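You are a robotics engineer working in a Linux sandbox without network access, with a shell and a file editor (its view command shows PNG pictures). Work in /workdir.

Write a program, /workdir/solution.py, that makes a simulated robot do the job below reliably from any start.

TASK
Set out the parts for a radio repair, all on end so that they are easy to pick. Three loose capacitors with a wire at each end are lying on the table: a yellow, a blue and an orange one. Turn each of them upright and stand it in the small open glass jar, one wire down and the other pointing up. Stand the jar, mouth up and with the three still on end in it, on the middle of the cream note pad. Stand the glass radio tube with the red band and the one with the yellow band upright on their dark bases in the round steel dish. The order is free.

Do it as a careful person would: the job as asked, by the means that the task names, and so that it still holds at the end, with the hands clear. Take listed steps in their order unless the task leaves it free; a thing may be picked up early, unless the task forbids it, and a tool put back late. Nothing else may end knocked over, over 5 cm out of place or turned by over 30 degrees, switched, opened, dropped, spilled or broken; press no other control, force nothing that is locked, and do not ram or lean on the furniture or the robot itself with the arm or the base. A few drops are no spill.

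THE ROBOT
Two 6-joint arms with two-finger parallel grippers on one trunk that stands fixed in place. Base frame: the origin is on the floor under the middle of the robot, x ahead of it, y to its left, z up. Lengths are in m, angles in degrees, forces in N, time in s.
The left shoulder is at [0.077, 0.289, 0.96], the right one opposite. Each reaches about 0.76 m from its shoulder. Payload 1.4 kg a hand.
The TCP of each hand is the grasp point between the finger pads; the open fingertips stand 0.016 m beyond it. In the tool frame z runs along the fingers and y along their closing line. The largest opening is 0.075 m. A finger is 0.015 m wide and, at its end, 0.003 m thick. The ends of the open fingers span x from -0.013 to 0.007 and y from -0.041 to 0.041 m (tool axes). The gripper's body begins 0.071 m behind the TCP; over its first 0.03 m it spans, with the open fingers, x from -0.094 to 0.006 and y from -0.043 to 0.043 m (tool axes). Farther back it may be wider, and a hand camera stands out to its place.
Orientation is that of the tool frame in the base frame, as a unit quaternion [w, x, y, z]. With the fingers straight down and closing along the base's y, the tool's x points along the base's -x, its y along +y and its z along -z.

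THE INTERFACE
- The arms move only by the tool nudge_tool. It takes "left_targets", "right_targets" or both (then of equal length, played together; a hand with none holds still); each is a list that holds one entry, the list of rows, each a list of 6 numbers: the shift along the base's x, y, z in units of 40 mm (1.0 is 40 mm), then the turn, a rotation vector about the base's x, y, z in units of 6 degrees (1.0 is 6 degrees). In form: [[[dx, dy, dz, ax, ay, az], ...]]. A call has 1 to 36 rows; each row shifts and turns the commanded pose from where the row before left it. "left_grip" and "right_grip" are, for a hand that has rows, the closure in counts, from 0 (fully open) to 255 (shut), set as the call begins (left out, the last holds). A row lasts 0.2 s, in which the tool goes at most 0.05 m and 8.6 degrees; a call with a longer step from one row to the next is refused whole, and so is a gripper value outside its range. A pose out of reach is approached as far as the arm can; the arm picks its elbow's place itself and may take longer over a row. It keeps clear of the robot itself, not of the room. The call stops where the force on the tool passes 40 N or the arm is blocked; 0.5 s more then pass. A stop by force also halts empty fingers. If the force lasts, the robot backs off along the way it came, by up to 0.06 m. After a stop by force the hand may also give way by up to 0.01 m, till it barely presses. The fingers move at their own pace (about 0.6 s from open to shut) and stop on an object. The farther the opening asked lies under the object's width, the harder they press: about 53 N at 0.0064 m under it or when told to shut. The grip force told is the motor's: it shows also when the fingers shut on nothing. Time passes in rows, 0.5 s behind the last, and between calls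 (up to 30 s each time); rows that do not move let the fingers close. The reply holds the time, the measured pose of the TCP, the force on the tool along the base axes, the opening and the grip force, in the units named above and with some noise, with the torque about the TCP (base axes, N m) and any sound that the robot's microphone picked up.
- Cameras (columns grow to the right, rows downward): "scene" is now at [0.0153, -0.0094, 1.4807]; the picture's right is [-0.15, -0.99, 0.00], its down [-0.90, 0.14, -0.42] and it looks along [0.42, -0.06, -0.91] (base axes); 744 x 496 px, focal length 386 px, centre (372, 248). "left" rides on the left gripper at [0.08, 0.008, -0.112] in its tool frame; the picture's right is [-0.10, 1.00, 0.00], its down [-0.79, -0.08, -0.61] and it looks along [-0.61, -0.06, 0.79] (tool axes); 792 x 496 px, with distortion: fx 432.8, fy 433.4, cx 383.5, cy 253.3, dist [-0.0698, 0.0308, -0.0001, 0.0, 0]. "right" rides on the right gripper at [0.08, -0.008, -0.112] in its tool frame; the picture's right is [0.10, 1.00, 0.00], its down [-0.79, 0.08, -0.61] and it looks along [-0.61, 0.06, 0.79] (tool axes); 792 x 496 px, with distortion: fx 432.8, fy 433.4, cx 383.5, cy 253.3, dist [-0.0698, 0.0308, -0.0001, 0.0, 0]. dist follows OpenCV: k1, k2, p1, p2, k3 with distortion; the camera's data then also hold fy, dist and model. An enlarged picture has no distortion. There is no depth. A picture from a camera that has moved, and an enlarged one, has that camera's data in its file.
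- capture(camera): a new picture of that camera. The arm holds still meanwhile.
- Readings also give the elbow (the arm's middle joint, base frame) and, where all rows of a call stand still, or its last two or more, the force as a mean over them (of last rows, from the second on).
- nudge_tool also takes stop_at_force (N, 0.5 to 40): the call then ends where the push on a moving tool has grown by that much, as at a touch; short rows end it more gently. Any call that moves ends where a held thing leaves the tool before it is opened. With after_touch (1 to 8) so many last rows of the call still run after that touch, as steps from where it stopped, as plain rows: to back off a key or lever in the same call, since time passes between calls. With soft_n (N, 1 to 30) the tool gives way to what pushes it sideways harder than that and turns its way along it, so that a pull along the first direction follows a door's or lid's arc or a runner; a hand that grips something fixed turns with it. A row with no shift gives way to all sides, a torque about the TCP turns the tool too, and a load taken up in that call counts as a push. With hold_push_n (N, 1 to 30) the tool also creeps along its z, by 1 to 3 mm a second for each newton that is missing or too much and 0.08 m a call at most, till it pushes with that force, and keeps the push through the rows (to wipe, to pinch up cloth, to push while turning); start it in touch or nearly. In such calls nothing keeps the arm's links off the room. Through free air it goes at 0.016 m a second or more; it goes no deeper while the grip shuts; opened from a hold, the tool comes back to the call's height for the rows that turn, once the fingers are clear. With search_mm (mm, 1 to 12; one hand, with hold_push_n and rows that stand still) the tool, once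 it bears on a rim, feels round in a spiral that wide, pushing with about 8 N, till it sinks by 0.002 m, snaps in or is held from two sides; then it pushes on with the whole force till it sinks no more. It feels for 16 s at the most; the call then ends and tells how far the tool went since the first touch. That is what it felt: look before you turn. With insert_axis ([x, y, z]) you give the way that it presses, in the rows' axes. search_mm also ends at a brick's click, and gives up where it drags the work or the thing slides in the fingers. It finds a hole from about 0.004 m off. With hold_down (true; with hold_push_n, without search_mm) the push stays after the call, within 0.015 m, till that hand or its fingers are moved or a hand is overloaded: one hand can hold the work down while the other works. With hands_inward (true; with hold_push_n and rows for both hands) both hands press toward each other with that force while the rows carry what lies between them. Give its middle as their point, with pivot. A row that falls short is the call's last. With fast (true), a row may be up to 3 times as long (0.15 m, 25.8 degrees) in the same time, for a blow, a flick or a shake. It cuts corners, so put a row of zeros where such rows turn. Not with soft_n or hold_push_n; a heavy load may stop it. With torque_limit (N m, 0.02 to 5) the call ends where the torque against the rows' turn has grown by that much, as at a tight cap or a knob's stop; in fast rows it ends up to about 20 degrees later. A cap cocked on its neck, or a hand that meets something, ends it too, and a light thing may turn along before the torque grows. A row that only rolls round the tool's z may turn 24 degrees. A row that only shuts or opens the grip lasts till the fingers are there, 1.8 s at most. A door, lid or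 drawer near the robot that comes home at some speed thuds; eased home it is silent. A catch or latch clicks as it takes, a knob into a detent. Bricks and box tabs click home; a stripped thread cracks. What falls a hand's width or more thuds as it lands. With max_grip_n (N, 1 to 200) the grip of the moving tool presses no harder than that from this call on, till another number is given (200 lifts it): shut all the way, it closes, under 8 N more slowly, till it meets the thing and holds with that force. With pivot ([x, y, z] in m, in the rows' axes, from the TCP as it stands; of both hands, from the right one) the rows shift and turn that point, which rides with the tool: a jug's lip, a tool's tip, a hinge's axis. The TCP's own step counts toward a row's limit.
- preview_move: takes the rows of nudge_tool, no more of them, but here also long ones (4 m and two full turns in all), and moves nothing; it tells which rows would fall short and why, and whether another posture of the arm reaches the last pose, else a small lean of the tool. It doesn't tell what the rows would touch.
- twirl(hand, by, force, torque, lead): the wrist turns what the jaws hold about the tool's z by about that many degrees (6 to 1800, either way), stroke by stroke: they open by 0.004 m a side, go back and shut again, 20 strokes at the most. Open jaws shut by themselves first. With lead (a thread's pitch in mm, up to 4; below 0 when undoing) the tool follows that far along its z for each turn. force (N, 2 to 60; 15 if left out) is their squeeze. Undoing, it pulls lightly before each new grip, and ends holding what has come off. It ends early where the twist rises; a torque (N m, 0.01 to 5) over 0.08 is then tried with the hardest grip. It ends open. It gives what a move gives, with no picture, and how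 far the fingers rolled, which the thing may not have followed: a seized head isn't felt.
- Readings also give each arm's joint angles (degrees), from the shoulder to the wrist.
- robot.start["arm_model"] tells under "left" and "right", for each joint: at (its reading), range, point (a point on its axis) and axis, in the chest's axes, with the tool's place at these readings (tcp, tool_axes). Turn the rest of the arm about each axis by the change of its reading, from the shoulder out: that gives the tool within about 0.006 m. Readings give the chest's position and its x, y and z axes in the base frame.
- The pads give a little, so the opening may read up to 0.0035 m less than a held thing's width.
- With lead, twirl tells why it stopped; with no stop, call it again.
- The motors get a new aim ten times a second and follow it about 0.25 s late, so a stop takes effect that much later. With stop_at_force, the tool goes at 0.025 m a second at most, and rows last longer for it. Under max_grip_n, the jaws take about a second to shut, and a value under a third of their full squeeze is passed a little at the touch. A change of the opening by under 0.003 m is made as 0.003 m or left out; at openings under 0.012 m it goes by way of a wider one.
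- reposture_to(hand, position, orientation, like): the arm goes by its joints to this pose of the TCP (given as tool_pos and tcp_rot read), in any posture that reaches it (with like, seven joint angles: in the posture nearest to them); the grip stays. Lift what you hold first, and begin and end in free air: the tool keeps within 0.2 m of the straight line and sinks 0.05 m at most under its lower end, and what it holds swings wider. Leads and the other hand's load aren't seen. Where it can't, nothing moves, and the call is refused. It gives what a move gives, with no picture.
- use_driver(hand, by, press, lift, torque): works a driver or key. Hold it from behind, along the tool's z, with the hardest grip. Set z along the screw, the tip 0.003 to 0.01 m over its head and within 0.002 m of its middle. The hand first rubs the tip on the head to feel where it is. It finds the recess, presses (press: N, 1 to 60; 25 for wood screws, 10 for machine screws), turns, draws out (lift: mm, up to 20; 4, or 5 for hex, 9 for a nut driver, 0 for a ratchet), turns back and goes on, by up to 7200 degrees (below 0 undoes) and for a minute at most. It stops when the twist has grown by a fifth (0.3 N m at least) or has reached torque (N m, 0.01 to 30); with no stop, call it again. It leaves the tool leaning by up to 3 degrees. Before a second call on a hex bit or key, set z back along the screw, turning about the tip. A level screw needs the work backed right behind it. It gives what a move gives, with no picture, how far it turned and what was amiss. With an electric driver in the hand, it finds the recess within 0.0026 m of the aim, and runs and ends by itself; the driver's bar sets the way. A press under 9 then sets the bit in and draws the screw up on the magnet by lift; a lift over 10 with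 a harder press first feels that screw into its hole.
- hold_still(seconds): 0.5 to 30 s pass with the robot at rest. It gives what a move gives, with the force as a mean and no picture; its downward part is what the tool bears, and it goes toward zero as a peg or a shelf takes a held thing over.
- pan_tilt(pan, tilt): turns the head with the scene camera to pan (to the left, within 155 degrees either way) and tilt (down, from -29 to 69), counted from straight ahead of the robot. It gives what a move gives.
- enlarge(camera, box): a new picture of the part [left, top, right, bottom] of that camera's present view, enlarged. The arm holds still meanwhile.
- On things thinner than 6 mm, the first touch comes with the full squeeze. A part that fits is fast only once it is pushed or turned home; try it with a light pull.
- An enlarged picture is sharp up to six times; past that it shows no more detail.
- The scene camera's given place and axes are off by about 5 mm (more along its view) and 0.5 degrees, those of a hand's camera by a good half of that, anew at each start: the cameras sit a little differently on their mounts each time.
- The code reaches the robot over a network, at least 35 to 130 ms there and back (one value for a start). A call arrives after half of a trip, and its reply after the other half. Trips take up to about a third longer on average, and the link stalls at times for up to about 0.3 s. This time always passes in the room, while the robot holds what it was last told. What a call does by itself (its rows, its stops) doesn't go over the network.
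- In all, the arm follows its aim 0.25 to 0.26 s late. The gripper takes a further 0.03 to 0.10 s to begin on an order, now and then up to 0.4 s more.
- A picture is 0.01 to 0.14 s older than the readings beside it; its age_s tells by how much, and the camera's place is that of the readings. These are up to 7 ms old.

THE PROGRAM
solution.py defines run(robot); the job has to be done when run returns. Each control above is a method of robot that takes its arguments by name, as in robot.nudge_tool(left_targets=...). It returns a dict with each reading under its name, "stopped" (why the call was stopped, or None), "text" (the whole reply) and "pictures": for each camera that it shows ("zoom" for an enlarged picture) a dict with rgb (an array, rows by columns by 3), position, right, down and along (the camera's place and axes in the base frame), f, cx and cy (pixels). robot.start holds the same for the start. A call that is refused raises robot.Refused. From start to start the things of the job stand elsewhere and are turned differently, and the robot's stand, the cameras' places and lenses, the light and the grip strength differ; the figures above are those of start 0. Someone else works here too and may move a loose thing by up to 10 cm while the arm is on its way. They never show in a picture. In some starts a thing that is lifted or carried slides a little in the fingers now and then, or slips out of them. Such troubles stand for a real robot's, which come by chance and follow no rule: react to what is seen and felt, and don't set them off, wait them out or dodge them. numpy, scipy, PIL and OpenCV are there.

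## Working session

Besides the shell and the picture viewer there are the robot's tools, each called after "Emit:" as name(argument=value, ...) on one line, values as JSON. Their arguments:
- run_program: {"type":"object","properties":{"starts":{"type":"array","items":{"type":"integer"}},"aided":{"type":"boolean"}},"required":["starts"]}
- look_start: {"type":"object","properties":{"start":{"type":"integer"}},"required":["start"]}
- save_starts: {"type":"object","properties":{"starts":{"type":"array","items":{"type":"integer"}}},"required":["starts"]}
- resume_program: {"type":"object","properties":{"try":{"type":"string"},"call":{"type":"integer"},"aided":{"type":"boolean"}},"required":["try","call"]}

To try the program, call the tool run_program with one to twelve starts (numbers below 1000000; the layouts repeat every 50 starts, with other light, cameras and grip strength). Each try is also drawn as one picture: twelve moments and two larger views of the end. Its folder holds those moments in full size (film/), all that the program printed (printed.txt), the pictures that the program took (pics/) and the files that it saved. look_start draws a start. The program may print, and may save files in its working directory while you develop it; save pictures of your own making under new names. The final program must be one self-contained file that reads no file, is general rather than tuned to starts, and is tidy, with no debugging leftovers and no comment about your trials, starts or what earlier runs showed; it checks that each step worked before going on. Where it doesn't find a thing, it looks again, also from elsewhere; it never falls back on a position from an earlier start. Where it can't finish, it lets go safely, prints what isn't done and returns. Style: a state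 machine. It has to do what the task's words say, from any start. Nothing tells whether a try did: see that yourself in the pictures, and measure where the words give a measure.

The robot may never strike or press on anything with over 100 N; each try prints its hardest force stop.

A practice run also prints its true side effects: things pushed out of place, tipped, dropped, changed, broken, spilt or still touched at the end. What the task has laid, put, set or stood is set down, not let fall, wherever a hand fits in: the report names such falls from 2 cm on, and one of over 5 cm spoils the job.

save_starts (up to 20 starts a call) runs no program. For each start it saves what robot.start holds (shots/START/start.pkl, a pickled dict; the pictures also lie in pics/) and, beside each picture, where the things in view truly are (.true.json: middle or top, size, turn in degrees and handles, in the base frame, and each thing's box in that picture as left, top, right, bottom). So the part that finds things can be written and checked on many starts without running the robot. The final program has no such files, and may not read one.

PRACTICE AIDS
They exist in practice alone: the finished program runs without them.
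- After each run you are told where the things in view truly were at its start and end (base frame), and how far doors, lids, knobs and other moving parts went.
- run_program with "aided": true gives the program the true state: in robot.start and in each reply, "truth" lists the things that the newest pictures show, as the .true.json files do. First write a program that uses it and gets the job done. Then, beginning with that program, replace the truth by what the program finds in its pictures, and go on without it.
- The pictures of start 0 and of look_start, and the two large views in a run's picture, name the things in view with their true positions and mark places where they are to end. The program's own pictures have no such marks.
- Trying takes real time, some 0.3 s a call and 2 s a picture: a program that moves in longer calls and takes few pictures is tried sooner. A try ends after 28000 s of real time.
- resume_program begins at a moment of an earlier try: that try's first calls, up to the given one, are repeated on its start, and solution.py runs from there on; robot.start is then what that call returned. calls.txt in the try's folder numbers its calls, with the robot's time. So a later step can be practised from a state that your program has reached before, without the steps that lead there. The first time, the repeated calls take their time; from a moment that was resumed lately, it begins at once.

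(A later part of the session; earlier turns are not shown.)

```bash
cd /workdir && cat src/h_*.py
```

```text
# ---------------------------------------------------------------- planning

GRIP_AT = {"capacitor": 7 * MM, "tube": 45 * MM, "jar": 27 * MM}
GAPE = {"capacitor": 18 * MM, "tube": 30 * MM, "jar": 26 * MM}
RELEASE_GAPE = {"capacitor": 6 * MM, "tube": 16 * MM, "jar": 20 * MM}
OVER_ALL = TABLE + 125 * MM
OVER_JAR = 72 * MM
RIM_GAPS = (5.5 * MM, 3.5 * MM)
BACK = 45 * MM
FAR = 30 * MM


def hand_corners(width):
    return np.vstack([on_finger(FINGER, side, width) for side in (-1, 1)] + [solid.points for solid in HAND_SOLIDS])


def lowest(pose, points):
    return pose.apply(points)[:, 2].min()


def hand_clearance(pose, width, cloud):
    """How far the gripper is from the nearest point of a cloud, up to FAR."""
    local = pose.inverse().apply(cloud)
    local = local[(np.abs(local - [0, 0, -0.1]) < [0.105 + FAR, 0.062 + FAR, 0.116 + FAR]).all(axis=1)]
    if not len(local):
        return FAR
    beside = np.column_stack([local[:, 0], np.abs(local[:, 1]) - width / 2, local[:, 2]])
    return min(FAR, FINGER_SOLID.distance(beside).min(), *(solid.distance(local).min() for solid in HAND_SOLIDS))


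def thing_clearance(thing, pose, cloud):
    local = pose.inverse().apply(cloud[np.linalg.norm(cloud - pose.p, axis=1) < 0.1 + FAR])
    local = local[np.hypot(local[:, 0], local[:, 1]) < thing.width / 2 + FAR]
    return min(FAR, thing.distance(local).min()) if len(local) else FAR


def backed(pose, distance):
    return pose.shifted(-pose.axis * distance)


@dataclass(frozen=True)
class Grasp:
    """A way to take a thing. On a lying one the heading counts from the way its axis points."""
    side: str
    thing: Thing
    heading: float
    tilt: float
    lean: float = 0.0
    lying: bool = False

    @property
    def opening(self):
        return min(OPEN, self.thing.width + GAPE[self.thing.kind])

    def is_like(self, other):
        return (self.side, self.thing) == (other.side, other.thing) and abs(wrap(self.heading - other.heading)) < 20 * DEG

    def held_pose(self, pose):
        """The thing's pose, a capacitor's axis pointing to the end that is to go up."""
        if self.thing.kind == "capacitor" and np.cos(self.heading) > 0:
            return Pose(pose.p, pose.R @ np.diag([1.0, -1.0, -1.0]))
        return pose

    def tool_pose(self, pose):
        spot = self.held_pose(pose).apply(UP * GRIP_AT[self.thing.kind])
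        if not self.lying:
            return Pose(spot, hand_axes(self.heading, self.tilt, self.lean))
        axes = hand_axes(heading_of(pose.axis) + self.heading, self.tilt, self.lean)
        depth = min(self.thing.width / 2, 12 * MM)
        tool = Pose(spot - axes @ [2 * MM, 0, 12 * MM], axes)
        tips = np.vstack([on_finger(FINGER[:4], side, self.thing.width) for side in (-1, 1)])
        return tool.shifted(UP * (spot[2] - depth - lowest(tool, tips)))

    def in_hand(self, tool, pose):
        """Where the thing comes to lie in the tool frame when the fingers close on it."""
        held = tool.inverse() @ self.held_pose(pose)
        axis = unit(held.axis * [1, 0, 1])
        spot = held.apply(UP * GRIP_AT[self.thing.kind]) * [1, 0, 1]
        return Pose(spot - axis * GRIP_AT[self.thing.kind], axes_along(axis, (0, 1, 0)))


@dataclass(frozen=True)
class Placing:
    """Where the tool lets a thing go, and from how far along which way it comes down."""
    tool: Pose
    rise: float
    score: float
    base: Thing
    way: np.ndarray


class Planner:
    """Chooses grasps, places and paths that the arms can reach and that keep clear of all else."""

    def __init__(self, bench):
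        self.bench, self.world = bench, bench.world
        self.failed_grasps, self.blocked_ways = [], []

    def cloud(self, near=None, without=()):
        parts = [self.bench.cloud(thing) for thing in self.bench.on_bench() if thing not in without]
        cloud = np.vstack([self.bench.clutter] + parts)
        return cloud if near is None else cloud[flat_distance(cloud, near) < 0.3]

    def bearing(self, side, place):
        return heading_of(place - self.bench.chains[side].points[0])

    def room(self, side, *poses):
        """How far from their limits the joints stay in these poses; below zero out of reach."""
        least = np.inf
        for pose in poses:
            q = self.world.joints_for(side, pose)
            least = min(least, -1.0 if q is None else self.bench.chains[side].room(q))
            if least < 0:
                break
        return least

    # -- grasps

    def _grasp_choices(self, side, thing, any_way):
        """Grasps, each with a cost for how far it is from the best way to hold the thing."""
        pose = self.bench.pose(thing)
        if self.bench.is_upright(thing):
            for off, tilt in itertools.product(range(-90, 91, 15), (20, 30, 40, 48, 56)):
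                yield (Grasp(side, thing, self.bearing(side, pose.p) + off * DEG, tilt * DEG),
                       abs(tilt - 32) / 60 + abs(off) / 300)
            return
        ends = (0, 180) if thing.kind == "capacitor" or any_way else (180,)
        tilts = (0, 15, 30, 45) if any_way else (35, 40, 46)
        skews = (0, -15, 15, -28, 28) if any_way else (0, -12, 12)
        for end, tilt, skew, lean in itertools.product(ends, tilts, skews, (0, -8, 8, -16, 16)):
            yield (Grasp(side, thing, (end + skew) * DEG, tilt * DEG, lean * DEG, lying=True),
                   abs(tilt - 40) / 100 + abs(skew) / 30 + (lean / 15) ** 2)

    def grasps(self, side, thing, any_way=False):
        """The grasps that can be made, with their scores, the best first."""
        pose = self.bench.pose(thing)
        others, own = self.cloud(pose.p, [thing, self.bench.pad]), self.bench.cloud(thing)
        rated = []
        for grasp, cost in self._grasp_choices(side, thing, any_way):
            tool = grasp.tool_pose(pose)
            sweep = [tool, backed(tool, BACK / 2), backed(tool, BACK), tool.shifted(UP * 30 * MM)]
            room = self.room(side, *sweep)
            if room < 2 * DEG or lowest(tool, HAND_SOLIDS[-1].points) < TABLE + 12 * MM:
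                continue
            clear = min(hand_clearance(spot, grasp.opening, others) for spot in sweep)
            cost += 0.5 * sum(grasp.is_like(other) for other in self.failed_grasps)
            if clear > 2 * MM and hand_clearance(tool, grasp.opening, own) > 0:
                rated.append((min(clear / (12 * MM), 1.2) + min(room / (30 * DEG), 0.5) - cost, grasp))
        return sorted(rated, key=lambda pair: -pair[0])

    # -- places

    def _spun(self, side, held, place, axis, spins):
        """The reachable tool poses that bring the held thing's origin and axis there."""
        axes, from_thing = axes_along(axis, UP if abs(axis[2]) < 0.7 else (1, 0, 0)), held.inverse()
        for spin in spins:
            tool = Pose(place, axes @ turn(UP * spin * DEG)) @ from_thing
            if tool.axis[2] < -0.3:
                room = self.room(side, tool)
                if room > DEG:
                    yield tool, min(room / (30 * DEG), 0.5)

    def _set_down(self, side, thing, held, spots, base=None, rise=20 * MM):
        """The best way to set a thing down at one of the spots: (origin, axis, cost)."""
        cloud = self.cloud(spots[0][0] if base else None, [thing, self.bench.pad] + self.bench.riders(thing))
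        opening, best = min(OPEN, thing.width + RELEASE_GAPE[thing.kind]), None
        for place, axis, cost in spots:
            near = cloud[flat_distance(cloud, place) < 0.3]
            spins = range(0, 360, 15) if abs(axis[2]) > 0.7 else (90, 270)
            for tool, ease in self._spun(side, held, place, axis, spins):
                sweep = [tool, tool.shifted(UP * rise / 2), tool.shifted(UP * rise), backed(tool, BACK)]
                if self.room(side, *sweep[2:]) < 0 or lowest(tool, hand_corners(opening)[18:]) < TABLE + 10 * MM:
                    continue
                clear = min(thing_clearance(thing, tool @ held, near),
                            *(hand_clearance(spot, opening, near) for spot in sweep))
                score = (min(clear / (12 * MM), 1.2) + ease - cost
                         - 0.1 * abs(wrap(heading_of(tool.axis) - self.bearing(side, place))))
                if clear > 3 * MM and (best is None or score > best.score):
                    best = Placing(tool, rise, score, base, UP)
        return best

    def on_pad(self, side, thing, held):
        middle = self.bench.pose(self.bench.pad).apply(UP * PAD_SIZE[2])
        return self._set_down(side, thing, held, [(middle, UP, 0.0)], self.bench.pad)

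    def in_dish(self, side, thing, held):
        middle = self.bench.pose(self.bench.dish).p + UP * DISH_FLOOR[0]
        outward = self.bearing(side, middle)
        spots = [(middle + level(outward + off * DEG) * 27 * MM, UP, abs(off) / 400) for off in range(-180, 180, 30)]
        return self._set_down(side, thing, held, spots, self.bench.dish, rise=45 * MM)

    def _ways_into_jar(self, side, thing, held, azimuths):
        """Placings with the capacitor leaning to the rim and as low as the hand fits, by azimuth."""
        jar = self.bench.jar
        place, glass = self.bench.pose(jar), self.bench.cloud(jar)
        around = self.cloud(place.p, [thing, jar, self.bench.pad] + self.bench.riders(jar))
        opening = thing.width + RELEASE_GAPE[thing.kind]
        for (index, azimuth), gap in itertools.product(enumerate(azimuths), RIM_GAPS):
            slot = leaning(thing, place, azimuth, gap=gap)
            for tool, ease in self._spun(side, held, slot.p, slot.axis, range(0, 360, 15)):
                drops = list(itertools.dropwhile(
                    lambda drop: hand_clearance(tool.shifted(slot.axis * drop), opening, glass) < 2.5 * MM,
                    np.arange(2, 15, 2) * MM))
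                if not drops or self.room(side, tool.shifted(slot.axis * OVER_JAR)) < 0:
                    continue
                low = tool.shifted(slot.axis * drops[0])
                clear = min(hand_clearance(low, opening, around), lowest(low, hand_corners(opening)) - TABLE - 6 * MM)
                failures = sum(abs(wrap(azimuth - heading_of(way.way))) < 30 * DEG
                               and angle_between(tool.axis, way.tool.axis) < 30 * DEG for way in self.blocked_ways)
                for drop in drops * bool(clear > 4 * MM):
                    score = min(clear / (12 * MM), 1.0) + ease - drop / (9 * MM) - failures
                    yield index, gap, Placing(tool.shifted(slot.axis * drop), OVER_JAR - drop, score, jar, slot.axis)

    def in_jar(self, side, thing, held):
        """The way in that keeps best clear of those that are in, and leaves room for those to come."""
        bench, azimuths = self.bench, np.arange(0, 360, 20) * DEG
        ways = list(self._ways_into_jar(side, thing, held, azimuths))
        if not ways:
            return None
        slots, rim_gaps, placings = zip(*ways)
        slots = np.array(slots)
        to_thing = [(placing.tool @ held).inverse() for placing in placings]
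        shifts, turns = np.array([pose.p for pose in to_thing]), np.array([pose.R.T for pose in to_thing])
        fingers = [held.inverse().apply(on_finger(FINGER, sign, thing.width + MM)) for sign in (-1, 1)]
        swept = [Convex(np.vstack([points, points + UP * OVER_JAR])) for points in fingers]
        body = thing.body.points

        def scores(cloud):
            local = cloud[cloud[:, 2] > bench.pose(bench.jar).p[2] + 28 * MM] @ turns + shifts[:, None]
            girth = np.interp(local[..., 2], body[:, 2].min() - [6 * MM, 0.0], [0.0, thing.width / 2])
            gaps = np.min([flat_distance(local, 0) - girth] + [solid.distance(local) for solid in swept], axis=0)
            gaps = np.minimum(gaps.min(axis=1, initial=FAR), rim_gaps)
            return [placing.score for placing in placings] + gaps / (2 * MM)

        inmates = bench.riders(bench.jar)
        now = scores(np.vstack([np.zeros((0, 3))] + [bench.cloud(other) for other in inmates]))
        later = np.full(len(azimuths), now.max())
        if len(inmates) < 2:
            beside = np.array([np.minimum(now, scores(leaning(thing, bench.pose(bench.jar), azimuth).apply(thing.surface)))
                               for azimuth in azimuths])
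            later = beside.max(axis=1)
            if not inmates:
                last = np.minimum(beside[:, None], beside[None]).max(axis=2)
                later = np.minimum(beside, last[:, slots]).max(axis=1)
            later = (np.roll(later, 1) + later + np.roll(later, -1)) / 3
        best = np.argmax(np.minimum(now, later[slots]) + 0.5 * (now + later[slots]))
        return replace(placings[best], score=now[best])

    def at_goal(self, side, thing, held):
        return {"capacitor": self.in_jar, "tube": self.in_dish, "jar": self.on_pad}[thing.kind](side, thing, held)

    def can_finish(self, side, thing, held):
        if thing.kind == "capacitor":
            return any(self._ways_into_jar(side, thing, held, np.arange(0, 360, 90) * DEG))
        return self.at_goal(side, thing, held) is not None

    def goal_of(self, thing):
        return {"capacitor": self.bench.jar, "tube": self.bench.dish, "jar": self.bench.pad}[thing.kind]

    def finisher(self, thing):
        """The arm that stands nearer to where the thing is to go."""
        return "left" if self.bench.pose(self.goal_of(thing)).p[1] > 0 else "right"

    def on_free_spot(self, side, thing, held):
        """A free place on the bench from which the finishing arm can take the thing well."""
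        finisher = self.finisher(thing)
        shoulder = self.bench.chains[finisher].points[0]
        rows, columns = np.nonzero(self.bench.room[::15, ::15] > 45 * MM)
        places = on_map(15 * rows, 15 * columns)
        known = np.vstack([self.bench.cloud(other) for other in self.bench.on_bench() if other is not thing])
        space = cKDTree(known[:, :2]).query(places[:, :2])[0]
        costs = (np.abs(flat_distance(places, shoulder) - 0.42) / 0.1 - np.minimum(space, 0.1) / 0.05
                 + np.maximum(flat_distance(places, self.bench.chains[side].points[0]) - 0.45, 0) / 0.1)
        costs[(space < 45 * MM) | (flat_distance(places, shoulder) > 0.56)] = np.inf
        spots = []
        for index in np.argsort(costs)[:60:4]:
            place, cost = places[index], costs[index] + 2
            if np.isinf(cost) or self.bench.floor(place):
                continue
            outward = self.bearing(finisher, place)
            if thing.kind != "capacitor":
                spots.append((place, UP, cost))
            if thing.kind == "capacitor" or abs(held.axis[2]) < 0.75:
                spots += [(place + UP * thing.width / 2, level(outward + (180 + off) * DEG),
                           cost + min(abs(off), 180 - abs(off)) / 100 + (thing.kind != "capacitor"))
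                          for off in (0, -25, 25, -50, 50) + (180, -155, 155, -130, 130) * (thing.kind == "capacitor")]
        return self._set_down(side, thing, held, spots) if spots else None

    def choose_grasp(self, thing):
        """A grasp from which the thing can be brought to its goal, or else to a better place."""
        pose, finisher = self.bench.pose(thing), self.finisher(thing)
        sides = sorted(SIDES, key=lambda side: side != finisher)
        direct = []
        for side in sides:
            tried = set()
            for score, grasp in self.grasps(side, thing):
                if grasp.tilt not in tried:
                    tried.add(grasp.tilt)
                    if self.can_finish(side, thing, grasp.in_hand(grasp.tool_pose(pose), pose)):
                        direct.append((score, grasp))
                        break
            if direct and direct[-1][0] > 0.6:
                return direct[-1][1], True
        direct = max(direct, key=lambda pair: pair[0], default=(-np.inf, None))
        detours = sorted((pair for side in sides for pair in self.grasps(side, thing, any_way=True)[:3]),
                         key=lambda pair: -pair[0])
        for score, grasp in detours:
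            if score > direct[0] + 0.5 and self.on_free_spot(grasp.side, thing, grasp.in_hand(grasp.tool_pose(pose), pose)):
                return grasp, False
        return direct[1], True

    # -- paths

    def vantage(self, side, choices):
        """A pose over all things from which the hand's camera sees a place: the first choice in reach."""
        for place, heading, tilt, lean in choices:
            axes = hand_axes(heading, tilt, lean)
            tool = Pose(place + axes[:, 0] * 25 * MM, axes)
            tool = backed(tool, (OVER_ALL - lowest(tool, hand_corners(OPEN))) / -tool.axis[2] + MM)
            if self.room(side, tool) > 2 * DEG and tool.p[0] > 0.2:
                return tool
        return None

    def beside(self, side, hover):
        """A pose near a hover from which the fingers do not hide what stands under the hover."""
        for lift, way in itertools.product((40 * MM, 15 * MM), (-hover.R[:, 0], hover.R[:, 1], -hover.R[:, 1])):
            pose = hover.shifted(level(heading_of(way)) * 70 * MM + UP * lift)
            if self.room(side, pose) > 0:
                return pose
        return hover

    def climb(self, side, q):
        """Postures that lift the tool by steps: straight up, drawn in, or else by the shoulder alone."""
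        chain, path = self.bench.chains[side], [q]
        for _ in range(20):
            pose, least = self.world.tool(side, Posture(path[-1])), min(chain.room(path[-1]), 0.0)
            inward = -level(self.bearing(side, pose.p))
            steps = (self.world.joints_for(side, pose.shifted((UP + inward * pull) * 15 * MM))
                     for pull in (0.0, 0.5, 1.0))
            path.append(next((q for q in steps if q is not None and chain.room(q) >= least),
                             path[-1] + np.eye(6)[1] * chain.signs[1] * 2 * DEG))
        return path

    def _crossings(self, side, first, last):
        """The ways between two postures that the arm can go: straight, and by its joints."""
        chain = self.bench.chains[side]
        start, end = (self.world.tool(side, Posture(q)) for q in (first, last))
        straight = [self.world.joints_for(side, spot) for spot in start.line_to(end, 15 * MM, 5 * DEG)]
        swung = list(np.linspace(first, last, 2 + int(np.abs(last - first).max() / (3 * DEG)))[1:])
        least = min(chain.room(first), chain.room(last), 0.0) - 2 * DEG
        return [path for path in (straight, swung) if all(q is not None and chain.room(q) > least for q in path)]

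    def path(self, arm, goal, high=False):
        """Joint angles to a pose: up, across and down, as low as is clear, or over all things."""
        side = arm.side
        thing = next((thing for thing in self.bench.things if thing.holder == side), None)
        cloud = self.cloud(without=[self.bench.pad])
        corners = hand_corners(arm.width)

        def pose_at(q):
            return self.world.tool(side, Posture(q))

        def clearance(pose):
            gaps = [hand_clearance(pose, arm.width, cloud), lowest(pose, corners) - TABLE]
            if thing:
                held = pose @ self.world.pose(thing)
                gaps += [thing_clearance(thing, held, cloud), lowest(held, thing.surface) - TABLE]
            return min(gaps)

        def is_clear(path, margin, floor=0.0):
            return all(clearance(pose) > margin and lowest(pose, corners) > floor for pose in map(pose_at, path))

        end = self.world.joints_for(side, goal)
        if end is None:
            raise Setback(f"the {side} arm cannot reach that far")
        climbs = [self.climb(side, q) for q in (arm.q, end)]
        heights = [np.array([pose_at(q).p[2] for q in climb]) for climb in climbs]
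        at_ends = min(clearance(arm.pose), clearance(goal), 12 * MM) - 2 * MM
        for height in min(heights[0][0], heights[1][0]) + np.arange(-5 * MM, 0.3, 15 * MM):
            up, down = (climb[:1 + np.count_nonzero(levels < height)] for climb, levels in zip(climbs, heights))
            if not is_clear(down, at_ends):
                break
            short = np.linalg.norm(pose_at(down[-1]).p - pose_at(up[-1]).p) < 0.15
            for across in self._crossings(side, up[-1], down[-1]):
                if is_clear(across, at_ends if short else 12 * MM, (OVER_ALL - 5 * MM) * high):
                    return up[1:] + across + down[-2::-1]
        raise Setback(f"no clear path for the {side} arm")
```

```bash
cd /workdir && cat src/i_*.py
```

```text
# ---------------------------------------------------------------- the job

class Job:
    """The state machine. Each state is a method that returns the next state, or None at the end.

    prepare -> survey -> calibrate -> survey -> choose -> approach -> take -> carry
    -> set_down or insert -> release -> survey -> ... -> finish

    A survey that misses a thing leads to search, and a Setback in any state leads to recover.
    """

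    PARKED = np.array([0.24, 0.5, 1.0])
    ASIDE = np.array([0.42, 0.55, 0.92])
    HEAD = {"pan": 0, "tilt": 57}
    TRIAL_VIEWS = [(0, 10, 0), (60, 25, 0), (115, -40, 0), (0, 0, 15), (-60, 25, 0), (-115, -40, 0)]
    GRIP_FORCE = {"capacitor": 20, "tube": 20, "jar": 25}
    MOST_TRIES, MOST_SEARCHES, MOST_SETBACKS = 6, 4, 30

    def __init__(self, robot):
        self.robot = robot
        self.bench = Bench(robot)
        self.world = self.bench.world
        self.planner = Planner(self.bench)
        self.arms = {side: Arm(robot, side, self.bench.chains[side], self.world) for side in SIDES}
        self.tries = {thing: 0 for thing in self.bench.things}
        self.calibrations = self.searches = self.setbacks = self.failed_placings = 0
        self.calibrated = self.direct = False
        self.arm = self.thing = self.grasp = self.taken_at = self.held_width = self.placing = self.target = None

    def run(self):
        state = self.prepare
        while state:
            try:
                state = state()
            except Setback as setback:
                print(f"Setback: {setback}.")
                self.setbacks += 1
                state = self.recover if self.setbacks < self.MOST_SETBACKS + 5 else self.finish

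    # -- what the states share

    def travel(self, arm, goal, step=FAST, high=False):
        arm.follow(self.planner.path(arm, goal, high), step)

    def park(self, arm):
        sign = SIDES[arm.side]
        pose = Pose(self.PARKED * [1, sign, 1], hand_axes(40 * DEG * sign))
        if np.linalg.norm(arm.pose.p - pose.p) > 0.05:
            self.arm = arm
            self.travel(arm, pose, high=True)

    def lift(self):
        if self.arm and self.arm.pose.p[2] < self.PARKED[2]:
            self.arm.follow(self.planner.climb(self.arm.side, self.arm.q)[1:4], CAREFUL)

    def expect(self, *things, glimpses=()):
        """Takes a picture with the working hand, which must show the things where they should be.

        The `glimpses` may be out of sight, but they must not be seen to be gone.
        """
        found, missed = self.bench.look(self.arm, things + glimpses)
        for thing in things + glimpses:
            if thing in missed or thing in things and thing not in found:
                raise Setback(f"the {thing.name} is not seen where it should be")

    def is_done(self, thing):
        bench, goal = self.bench, self.planner.goal_of(thing)
        if thing not in bench.on_bench() or goal.frame is None:
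            return False
        if thing.kind == "capacitor":
            return bench.in_jar(thing)
        reach = 12 * MM if thing.kind == "jar" else 46 * MM
        return bench.pose(thing).axis[2] > 0.95 and flat_distance(bench.pose(thing).p, bench.pose(goal).p) < reach

    def undone(self):
        bench = self.bench
        order = bench.tubes + [bench.jar] + sorted(bench.capacitors, key=lambda thing: -thing.width)
        return [thing for thing in order if not self.is_done(thing)]

    def plan_placing(self):
        """Chooses where the held thing goes; the target is kept relative to what it is put on."""
        bench, planner, side, thing = self.bench, self.planner, self.arm.side, self.thing
        self.placing = planner.at_goal(side, thing, bench.pose(thing)) if self.direct else None
        self.placing = self.placing or planner.on_free_spot(side, thing, bench.pose(thing))
        if self.placing is None:
            raise Setback(f"there is no way to set the {thing.name} down")
        self.target = (self.placing.tool @ bench.pose(thing)).shifted(-self.anchor())

    def anchor(self):
        return self.bench.pose(self.placing.base).p if self.placing.base else np.zeros(3)

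    def aim(self, above=0.0):
        """The tool pose that holds the thing so far above its target, by the newest estimates."""
        return self.target.shifted(self.anchor() + self.placing.way * above) @ self.bench.pose(self.thing).inverse()

    # -- looking

    def prepare(self):
        self.robot.pan_tilt(**self.HEAD)
        return self.survey

    def survey(self):
        self.thing = None
        for arm in self.arms.values():
            self.park(arm)
        changed = self.bench.survey()
        self.planner.failed_grasps = [grasp for grasp in self.planner.failed_grasps if grasp.thing not in changed]
        if not self.calibrated:
            self.calibrated = self.calibrations > (1 if changed else 0)
            if not self.calibrated:
                return self.calibrate
        if self.bench.lost() and self.searches < self.MOST_SEARCHES:
            return self.search
        return self.choose

    def calibrate(self):
        """Each hand looks at the things from several sides, which shows the errors of its arm."""
        bench, planner = self.bench, self.planner
        self.calibrations += 1
        middle = np.mean([bench.pose(thing).p for thing in bench.on_bench()] + [(0.45, 0.0, TABLE)], axis=0)
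        for side, arm in self.arms.items():
            self.arm = arm
            self.world.forget_arm(side)
            bearing = planner.bearing(side, middle + [0, 0.1 * SIDES[side], 0])
            places = [np.r_[arm.chain.points[0][:2], TABLE] + level(bearing) * reach
                      for reach in (0.42, 0.38, 0.34, 0.3)]
            for count, (off, tilt, lean) in enumerate(self.TRIAL_VIEWS):
                pose = planner.vantage(side, [(place, bearing + off * DEG, tilt * DEG, lean * DEG)
                                              for place in places])
                if pose is not None:
                    self.travel(arm, pose, high=True)
                    bench.look(arm, fingertips=count < 3)
            self.park(arm)
        return self.survey

    def search(self):
        """Looks for what the head camera does not find, with the hand cameras and from several places."""
        bench, planner = self.bench, self.planner
        self.searches += 1
        places = [bench.pose(thing).p for thing in (bench.jar, bench.dish) if thing.frame is not None]
        places += [np.array([x, y, TABLE]) for y in (0.4, 0.15, -0.15, -0.4) for x in (0.38, 0.52)]
        for place in places:
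            self.arm = arm = self.arms["left" if place[1] > 0 else "right"]
            heading = planner.bearing(arm.side, place) + (0, 60, -60, 30)[self.searches % 4] * DEG
            pose = planner.vantage(arm.side, [(place - level(heading) * back, heading, tilt * DEG, 0.0)
                                              for back in (0.0, 0.05) for tilt in (0, 15, 30)])
            if pose is None:
                continue
            for other in self.arms.values():
                if other is not arm:
                    self.park(other)
            arm.open_to(OPEN)
            self.travel(arm, pose, high=True)
            sighting = bench.hand_view(arm)
            sighting.match(bench.on_bench())
            bench.search(sighting, bench.lost())
            if not bench.lost():
                self.park(arm)
                return self.choose
        return self.survey

    def choose(self):
        """Takes up the first thing that is not done; one that has failed often waits for the others."""
        bench = self.bench
        if self.setbacks >= self.MOST_SETBACKS:
            return self.finish
        for thing in sorted(self.undone(), key=lambda thing: self.tries[thing] // 3):
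            if self.tries[thing] >= self.MOST_TRIES or {thing, self.planner.goal_of(thing)} & set(bench.lost()):
                continue
            self.grasp, self.direct = self.planner.choose_grasp(thing)
            if self.grasp:
                self.tries[thing] += 1
                self.thing, self.arm = thing, self.arms[self.grasp.side]
                return self.approach
        return self.finish

    # -- moving a thing

    def approach(self):
        arm, grasp, thing = self.arm, self.grasp, self.thing
        arm.open_to(grasp.opening)
        tool = grasp.tool_pose(self.bench.pose(thing))
        heading, bearing = heading_of(-tool.R[:, 0]), self.planner.bearing(arm.side, tool.p)
        vantage = self.planner.vantage(arm.side, [(tool.p, heading, grasp.tilt, grasp.lean)] + [
            (tool.p, way, tilt * DEG, 0.0) for way in (heading, bearing) for tilt in (15, 30, 45)])
        if vantage is not None:
            self.travel(arm, vantage, high=True)
            self.expect(thing)
        self.travel(arm, backed(grasp.tool_pose(self.bench.pose(thing)), BACK), 1.5 * CAREFUL)
        self.expect(thing)
        return self.take

    def take(self):
        arm, grasp, thing = self.arm, self.grasp, self.thing

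        def aim():
            return grasp.tool_pose(self.bench.pose(thing))

        arm.settle_at(backed(aim(), BACK), within=4 * MM)
        if grasp.lying:
            arm.line_to(aim().shifted(UP * 10 * MM), CAREFUL)
            self.expect(thing)
            arm.settle_at(aim().shifted(UP * 6 * MM), GENTLE)
            arm.touch_down(aim())
        else:
            arm.line_to(aim(), CAREFUL)
            self.expect(thing)
            arm.settle_at(aim(), GENTLE, within=2.5 * MM)
        return self.grip

    def grip(self):
        """Shuts the fingers; where a fingertip catches on the bench, once more a little higher."""
        arm, thing = self.arm, self.thing
        for higher in (False, True):
            if higher:
                arm.line_to(arm.pose.shifted(UP * 2 * MM), GENTLE)
            self.taken_at = arm.pose
            arm.grip(self.GRIP_FORCE[thing.kind])
            if arm.width < thing.width + 3 * MM:
                break
        if not -5 * MM < arm.width - thing.width < 3 * MM:
            raise Setback(f"the fingers did not close on the {thing.name}")
        held = self.grasp.in_hand(self.taken_at, self.bench.pose(thing))
        for rider in self.bench.riders(thing):
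            rider.frame = None
        self.world.put(thing, held, np.r_[MM, 0.5 * MM, MM, DEG, DEG, DEG], holder=arm.side)
        self.held_width, self.failed_placings, self.planner.blocked_ways = arm.width, 0, []
        arm.line_to(arm.pose.shifted(UP * 25 * MM), CAREFUL)
        self.expect(thing)
        return self.carry

    def carry(self):
        self.plan_placing()
        hover, base = self.aim(self.placing.rise), self.placing.base
        if base is self.bench.jar:
            hover = self.planner.beside(self.arm.side, hover)
        self.travel(self.arm, hover, 1.5 * CAREFUL)
        self.expect(self.thing, *filter(None, [base]))
        if base is not self.bench.jar:
            return self.set_down
        self.look_into_jar()
        return self.insert

    def set_down(self):
        arm, thing = self.arm, self.thing
        arm.settle_at(self.aim(self.placing.rise), within=4 * MM)
        arm.line_to(self.aim(10 * MM), CAREFUL)
        self.expect(thing)
        arm.settle_at(self.aim(6 * MM), GENTLE, within=5 * MM)
        arm.touch_down(self.aim())
        if arm.pose.p[2] - self.aim().p[2] > 6 * MM:
            raise Setback(f"the {thing.name} came down on something")
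        return self.release

    def insert(self):
        """Lowers a capacitor into the jar along its own axis, in short steps."""
        arm, thing, bench = self.arm, self.thing, self.bench
        self.plan_placing()
        if self.placing.base is not bench.jar:
            return self.carry
        self.travel(arm, self.aim(self.placing.rise), CAREFUL)
        self.expect(thing, glimpses=(bench.pad,))
        arm.settle_at(self.aim(self.placing.rise - 4 * MM), GENTLE)
        for above in MM * np.array([48, 37, 26, 16, 7, 0]):
            if not (arm.feel_to(self.aim(above)) or above < 20 * MM and self.ease_past_rim(above)):
                self.planner.blocked_ways.append(self.placing)
                raise Setback(f"the {thing.name} met something on its way into the jar")
            if 10 * MM < above < 30 * MM:
                self.expect(thing, glimpses=(bench.pad,))
        held, azimuth = arm.pose @ bench.pose(thing), heading_of(self.placing.way)
        slot = leaning(thing, bench.pose(bench.jar), azimuth, gap=1.5 * MM)
        to_rim = slot.p + slot.axis * (held.p[2] - slot.p[2]) - held.p
        arm.line_to(arm.pose.shifted(level(azimuth) * np.clip(to_rim @ level(azimuth), 0, 6 * MM)), GENTLE)
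        return self.release

    def ease_past_rim(self, above):
        """Lifts a capacitor's body off the jar's rim and lowers it nearer to the middle."""
        self.target = self.target.shifted(-level(heading_of(self.placing.way)) * 4 * MM)
        self.arm.line_to(self.aim(above + 14 * MM), GENTLE)
        self.arm.settle_at(self.aim(above + 12 * MM), GENTLE)
        return self.arm.feel_to(self.aim(above))

    def release(self):
        arm, thing, bench = self.arm, self.thing, self.bench
        pose = arm.pose @ bench.pose(thing)
        arm.open_to(min(OPEN, thing.width + RELEASE_GAPE[thing.kind]))
        if self.placing.base is not bench.jar:
            bench.rest(thing, bench.settled(thing, pose), 2 * MM)
            arm.line_to(backed(arm.pose, BACK), CAREFUL)
            bench.look(arm)
            return self.survey
        bench.rest(thing, leaning(thing, bench.pose(bench.jar), heading_of(pose.axis)))
        arm.line_to(arm.pose.shifted(self.placing.way * 58 * MM), CAREFUL / 2)
        self.travel(arm, self.planner.beside(arm.side, arm.pose.shifted(-UP * 25 * MM)))
        self.look_into_jar()
        return self.survey

    def look_into_jar(self):
        bench = self.bench
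        for thing in bench.riders(bench.jar):
            bench.rest(thing, bench.pose(thing), 4 * MM)
        self.world.loosen(bench.jar, np.r_[1.5 * MM, 1.5 * MM, 0, 0, 0, 0])
        sighting = bench.hand_view(self.arm)
        _, missed = sighting.match(bench.on_bench())
        for thing in bench.riders(bench.jar):
            pose = Survey(sighting).find_in_jar(thing, bench.pose(bench.jar)) if thing in missed else None
            if pose is not None:
                bench.rest(thing, pose)
        sighting.match(bench.on_bench())

    # -- when something goes wrong

    def recover(self):
        thing = self.thing
        if thing is None:
            self.lift()
            return self.survey
        if not thing.holder:
            self.planner.failed_grasps.append(self.grasp)
            return self.withdraw
        self.arm.grip(self.GRIP_FORCE[thing.kind])
        if self.arm.width < thing.width / 3:
            thing.holder = thing.frame = None
            return self.withdraw
        if abs(self.arm.width - self.held_width) > 3 * MM:
            self.taken_at = None
            return self.put_back
        self.failed_placings += 1
        self.direct &= self.failed_placings < 4
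        return self.look_anew if self.failed_placings < 6 and self.setbacks < self.MOST_SETBACKS else self.put_back

    def withdraw(self):
        """Frees the empty hand from whatever is between its fingers."""
        arm, thing, self.thing = self.arm, self.thing, None
        if arm.width < self.grasp.opening - 5 * MM:
            arm.open_to(min(self.grasp.opening, max(arm.width, thing.width) + RELEASE_GAPE[thing.kind]))
        arm.line_to(backed(arm.pose, 15 * MM).shifted(UP * 25 * MM), CAREFUL)
        return self.survey

    def look_anew(self):
        """Carries the held thing aside, so that the head camera sees where it is to go."""
        arm, bench, sign = self.arm, self.bench, SIDES[self.arm.side]
        held = arm.pose @ bench.pose(self.thing)
        sunk = TABLE + OVER_JAR - lowest(held, self.thing.surface)
        if self.thing.kind == "capacitor" and held.axis[2] > 0.9 and sunk > 0:
            arm.line_to(arm.pose.shifted(held.axis * sunk), CAREFUL / 2)
        self.travel(arm, Pose(self.ASIDE * [1, sign, 1], hand_axes(30 * DEG * sign, self.grasp.tilt)), 1.5 * CAREFUL)
        bench.survey(arms_away=False)
        self.direct &= self.planner.goal_of(self.thing).frame is not None
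        return self.carry

    def put_back(self):
        """Lowers the held thing by feel where it was taken or, failing that, where the hand is."""
        arm, taken_at, self.taken_at = self.arm, self.taken_at, None
        if taken_at:
            self.travel(arm, taken_at.shifted(UP * 25 * MM), 1.5 * CAREFUL)
        with suppress(Setback):
            arm.touch_down(arm.pose, reach=arm.pose.p[2] - TABLE + 15 * MM)
        self.thing.holder = self.thing.frame = None
        return self.withdraw

    def finish(self):
        for thing in self.undone():
            print(f"Not done: the {thing.name} is not in its place.")


def run(robot):
    Job(robot).run()
```

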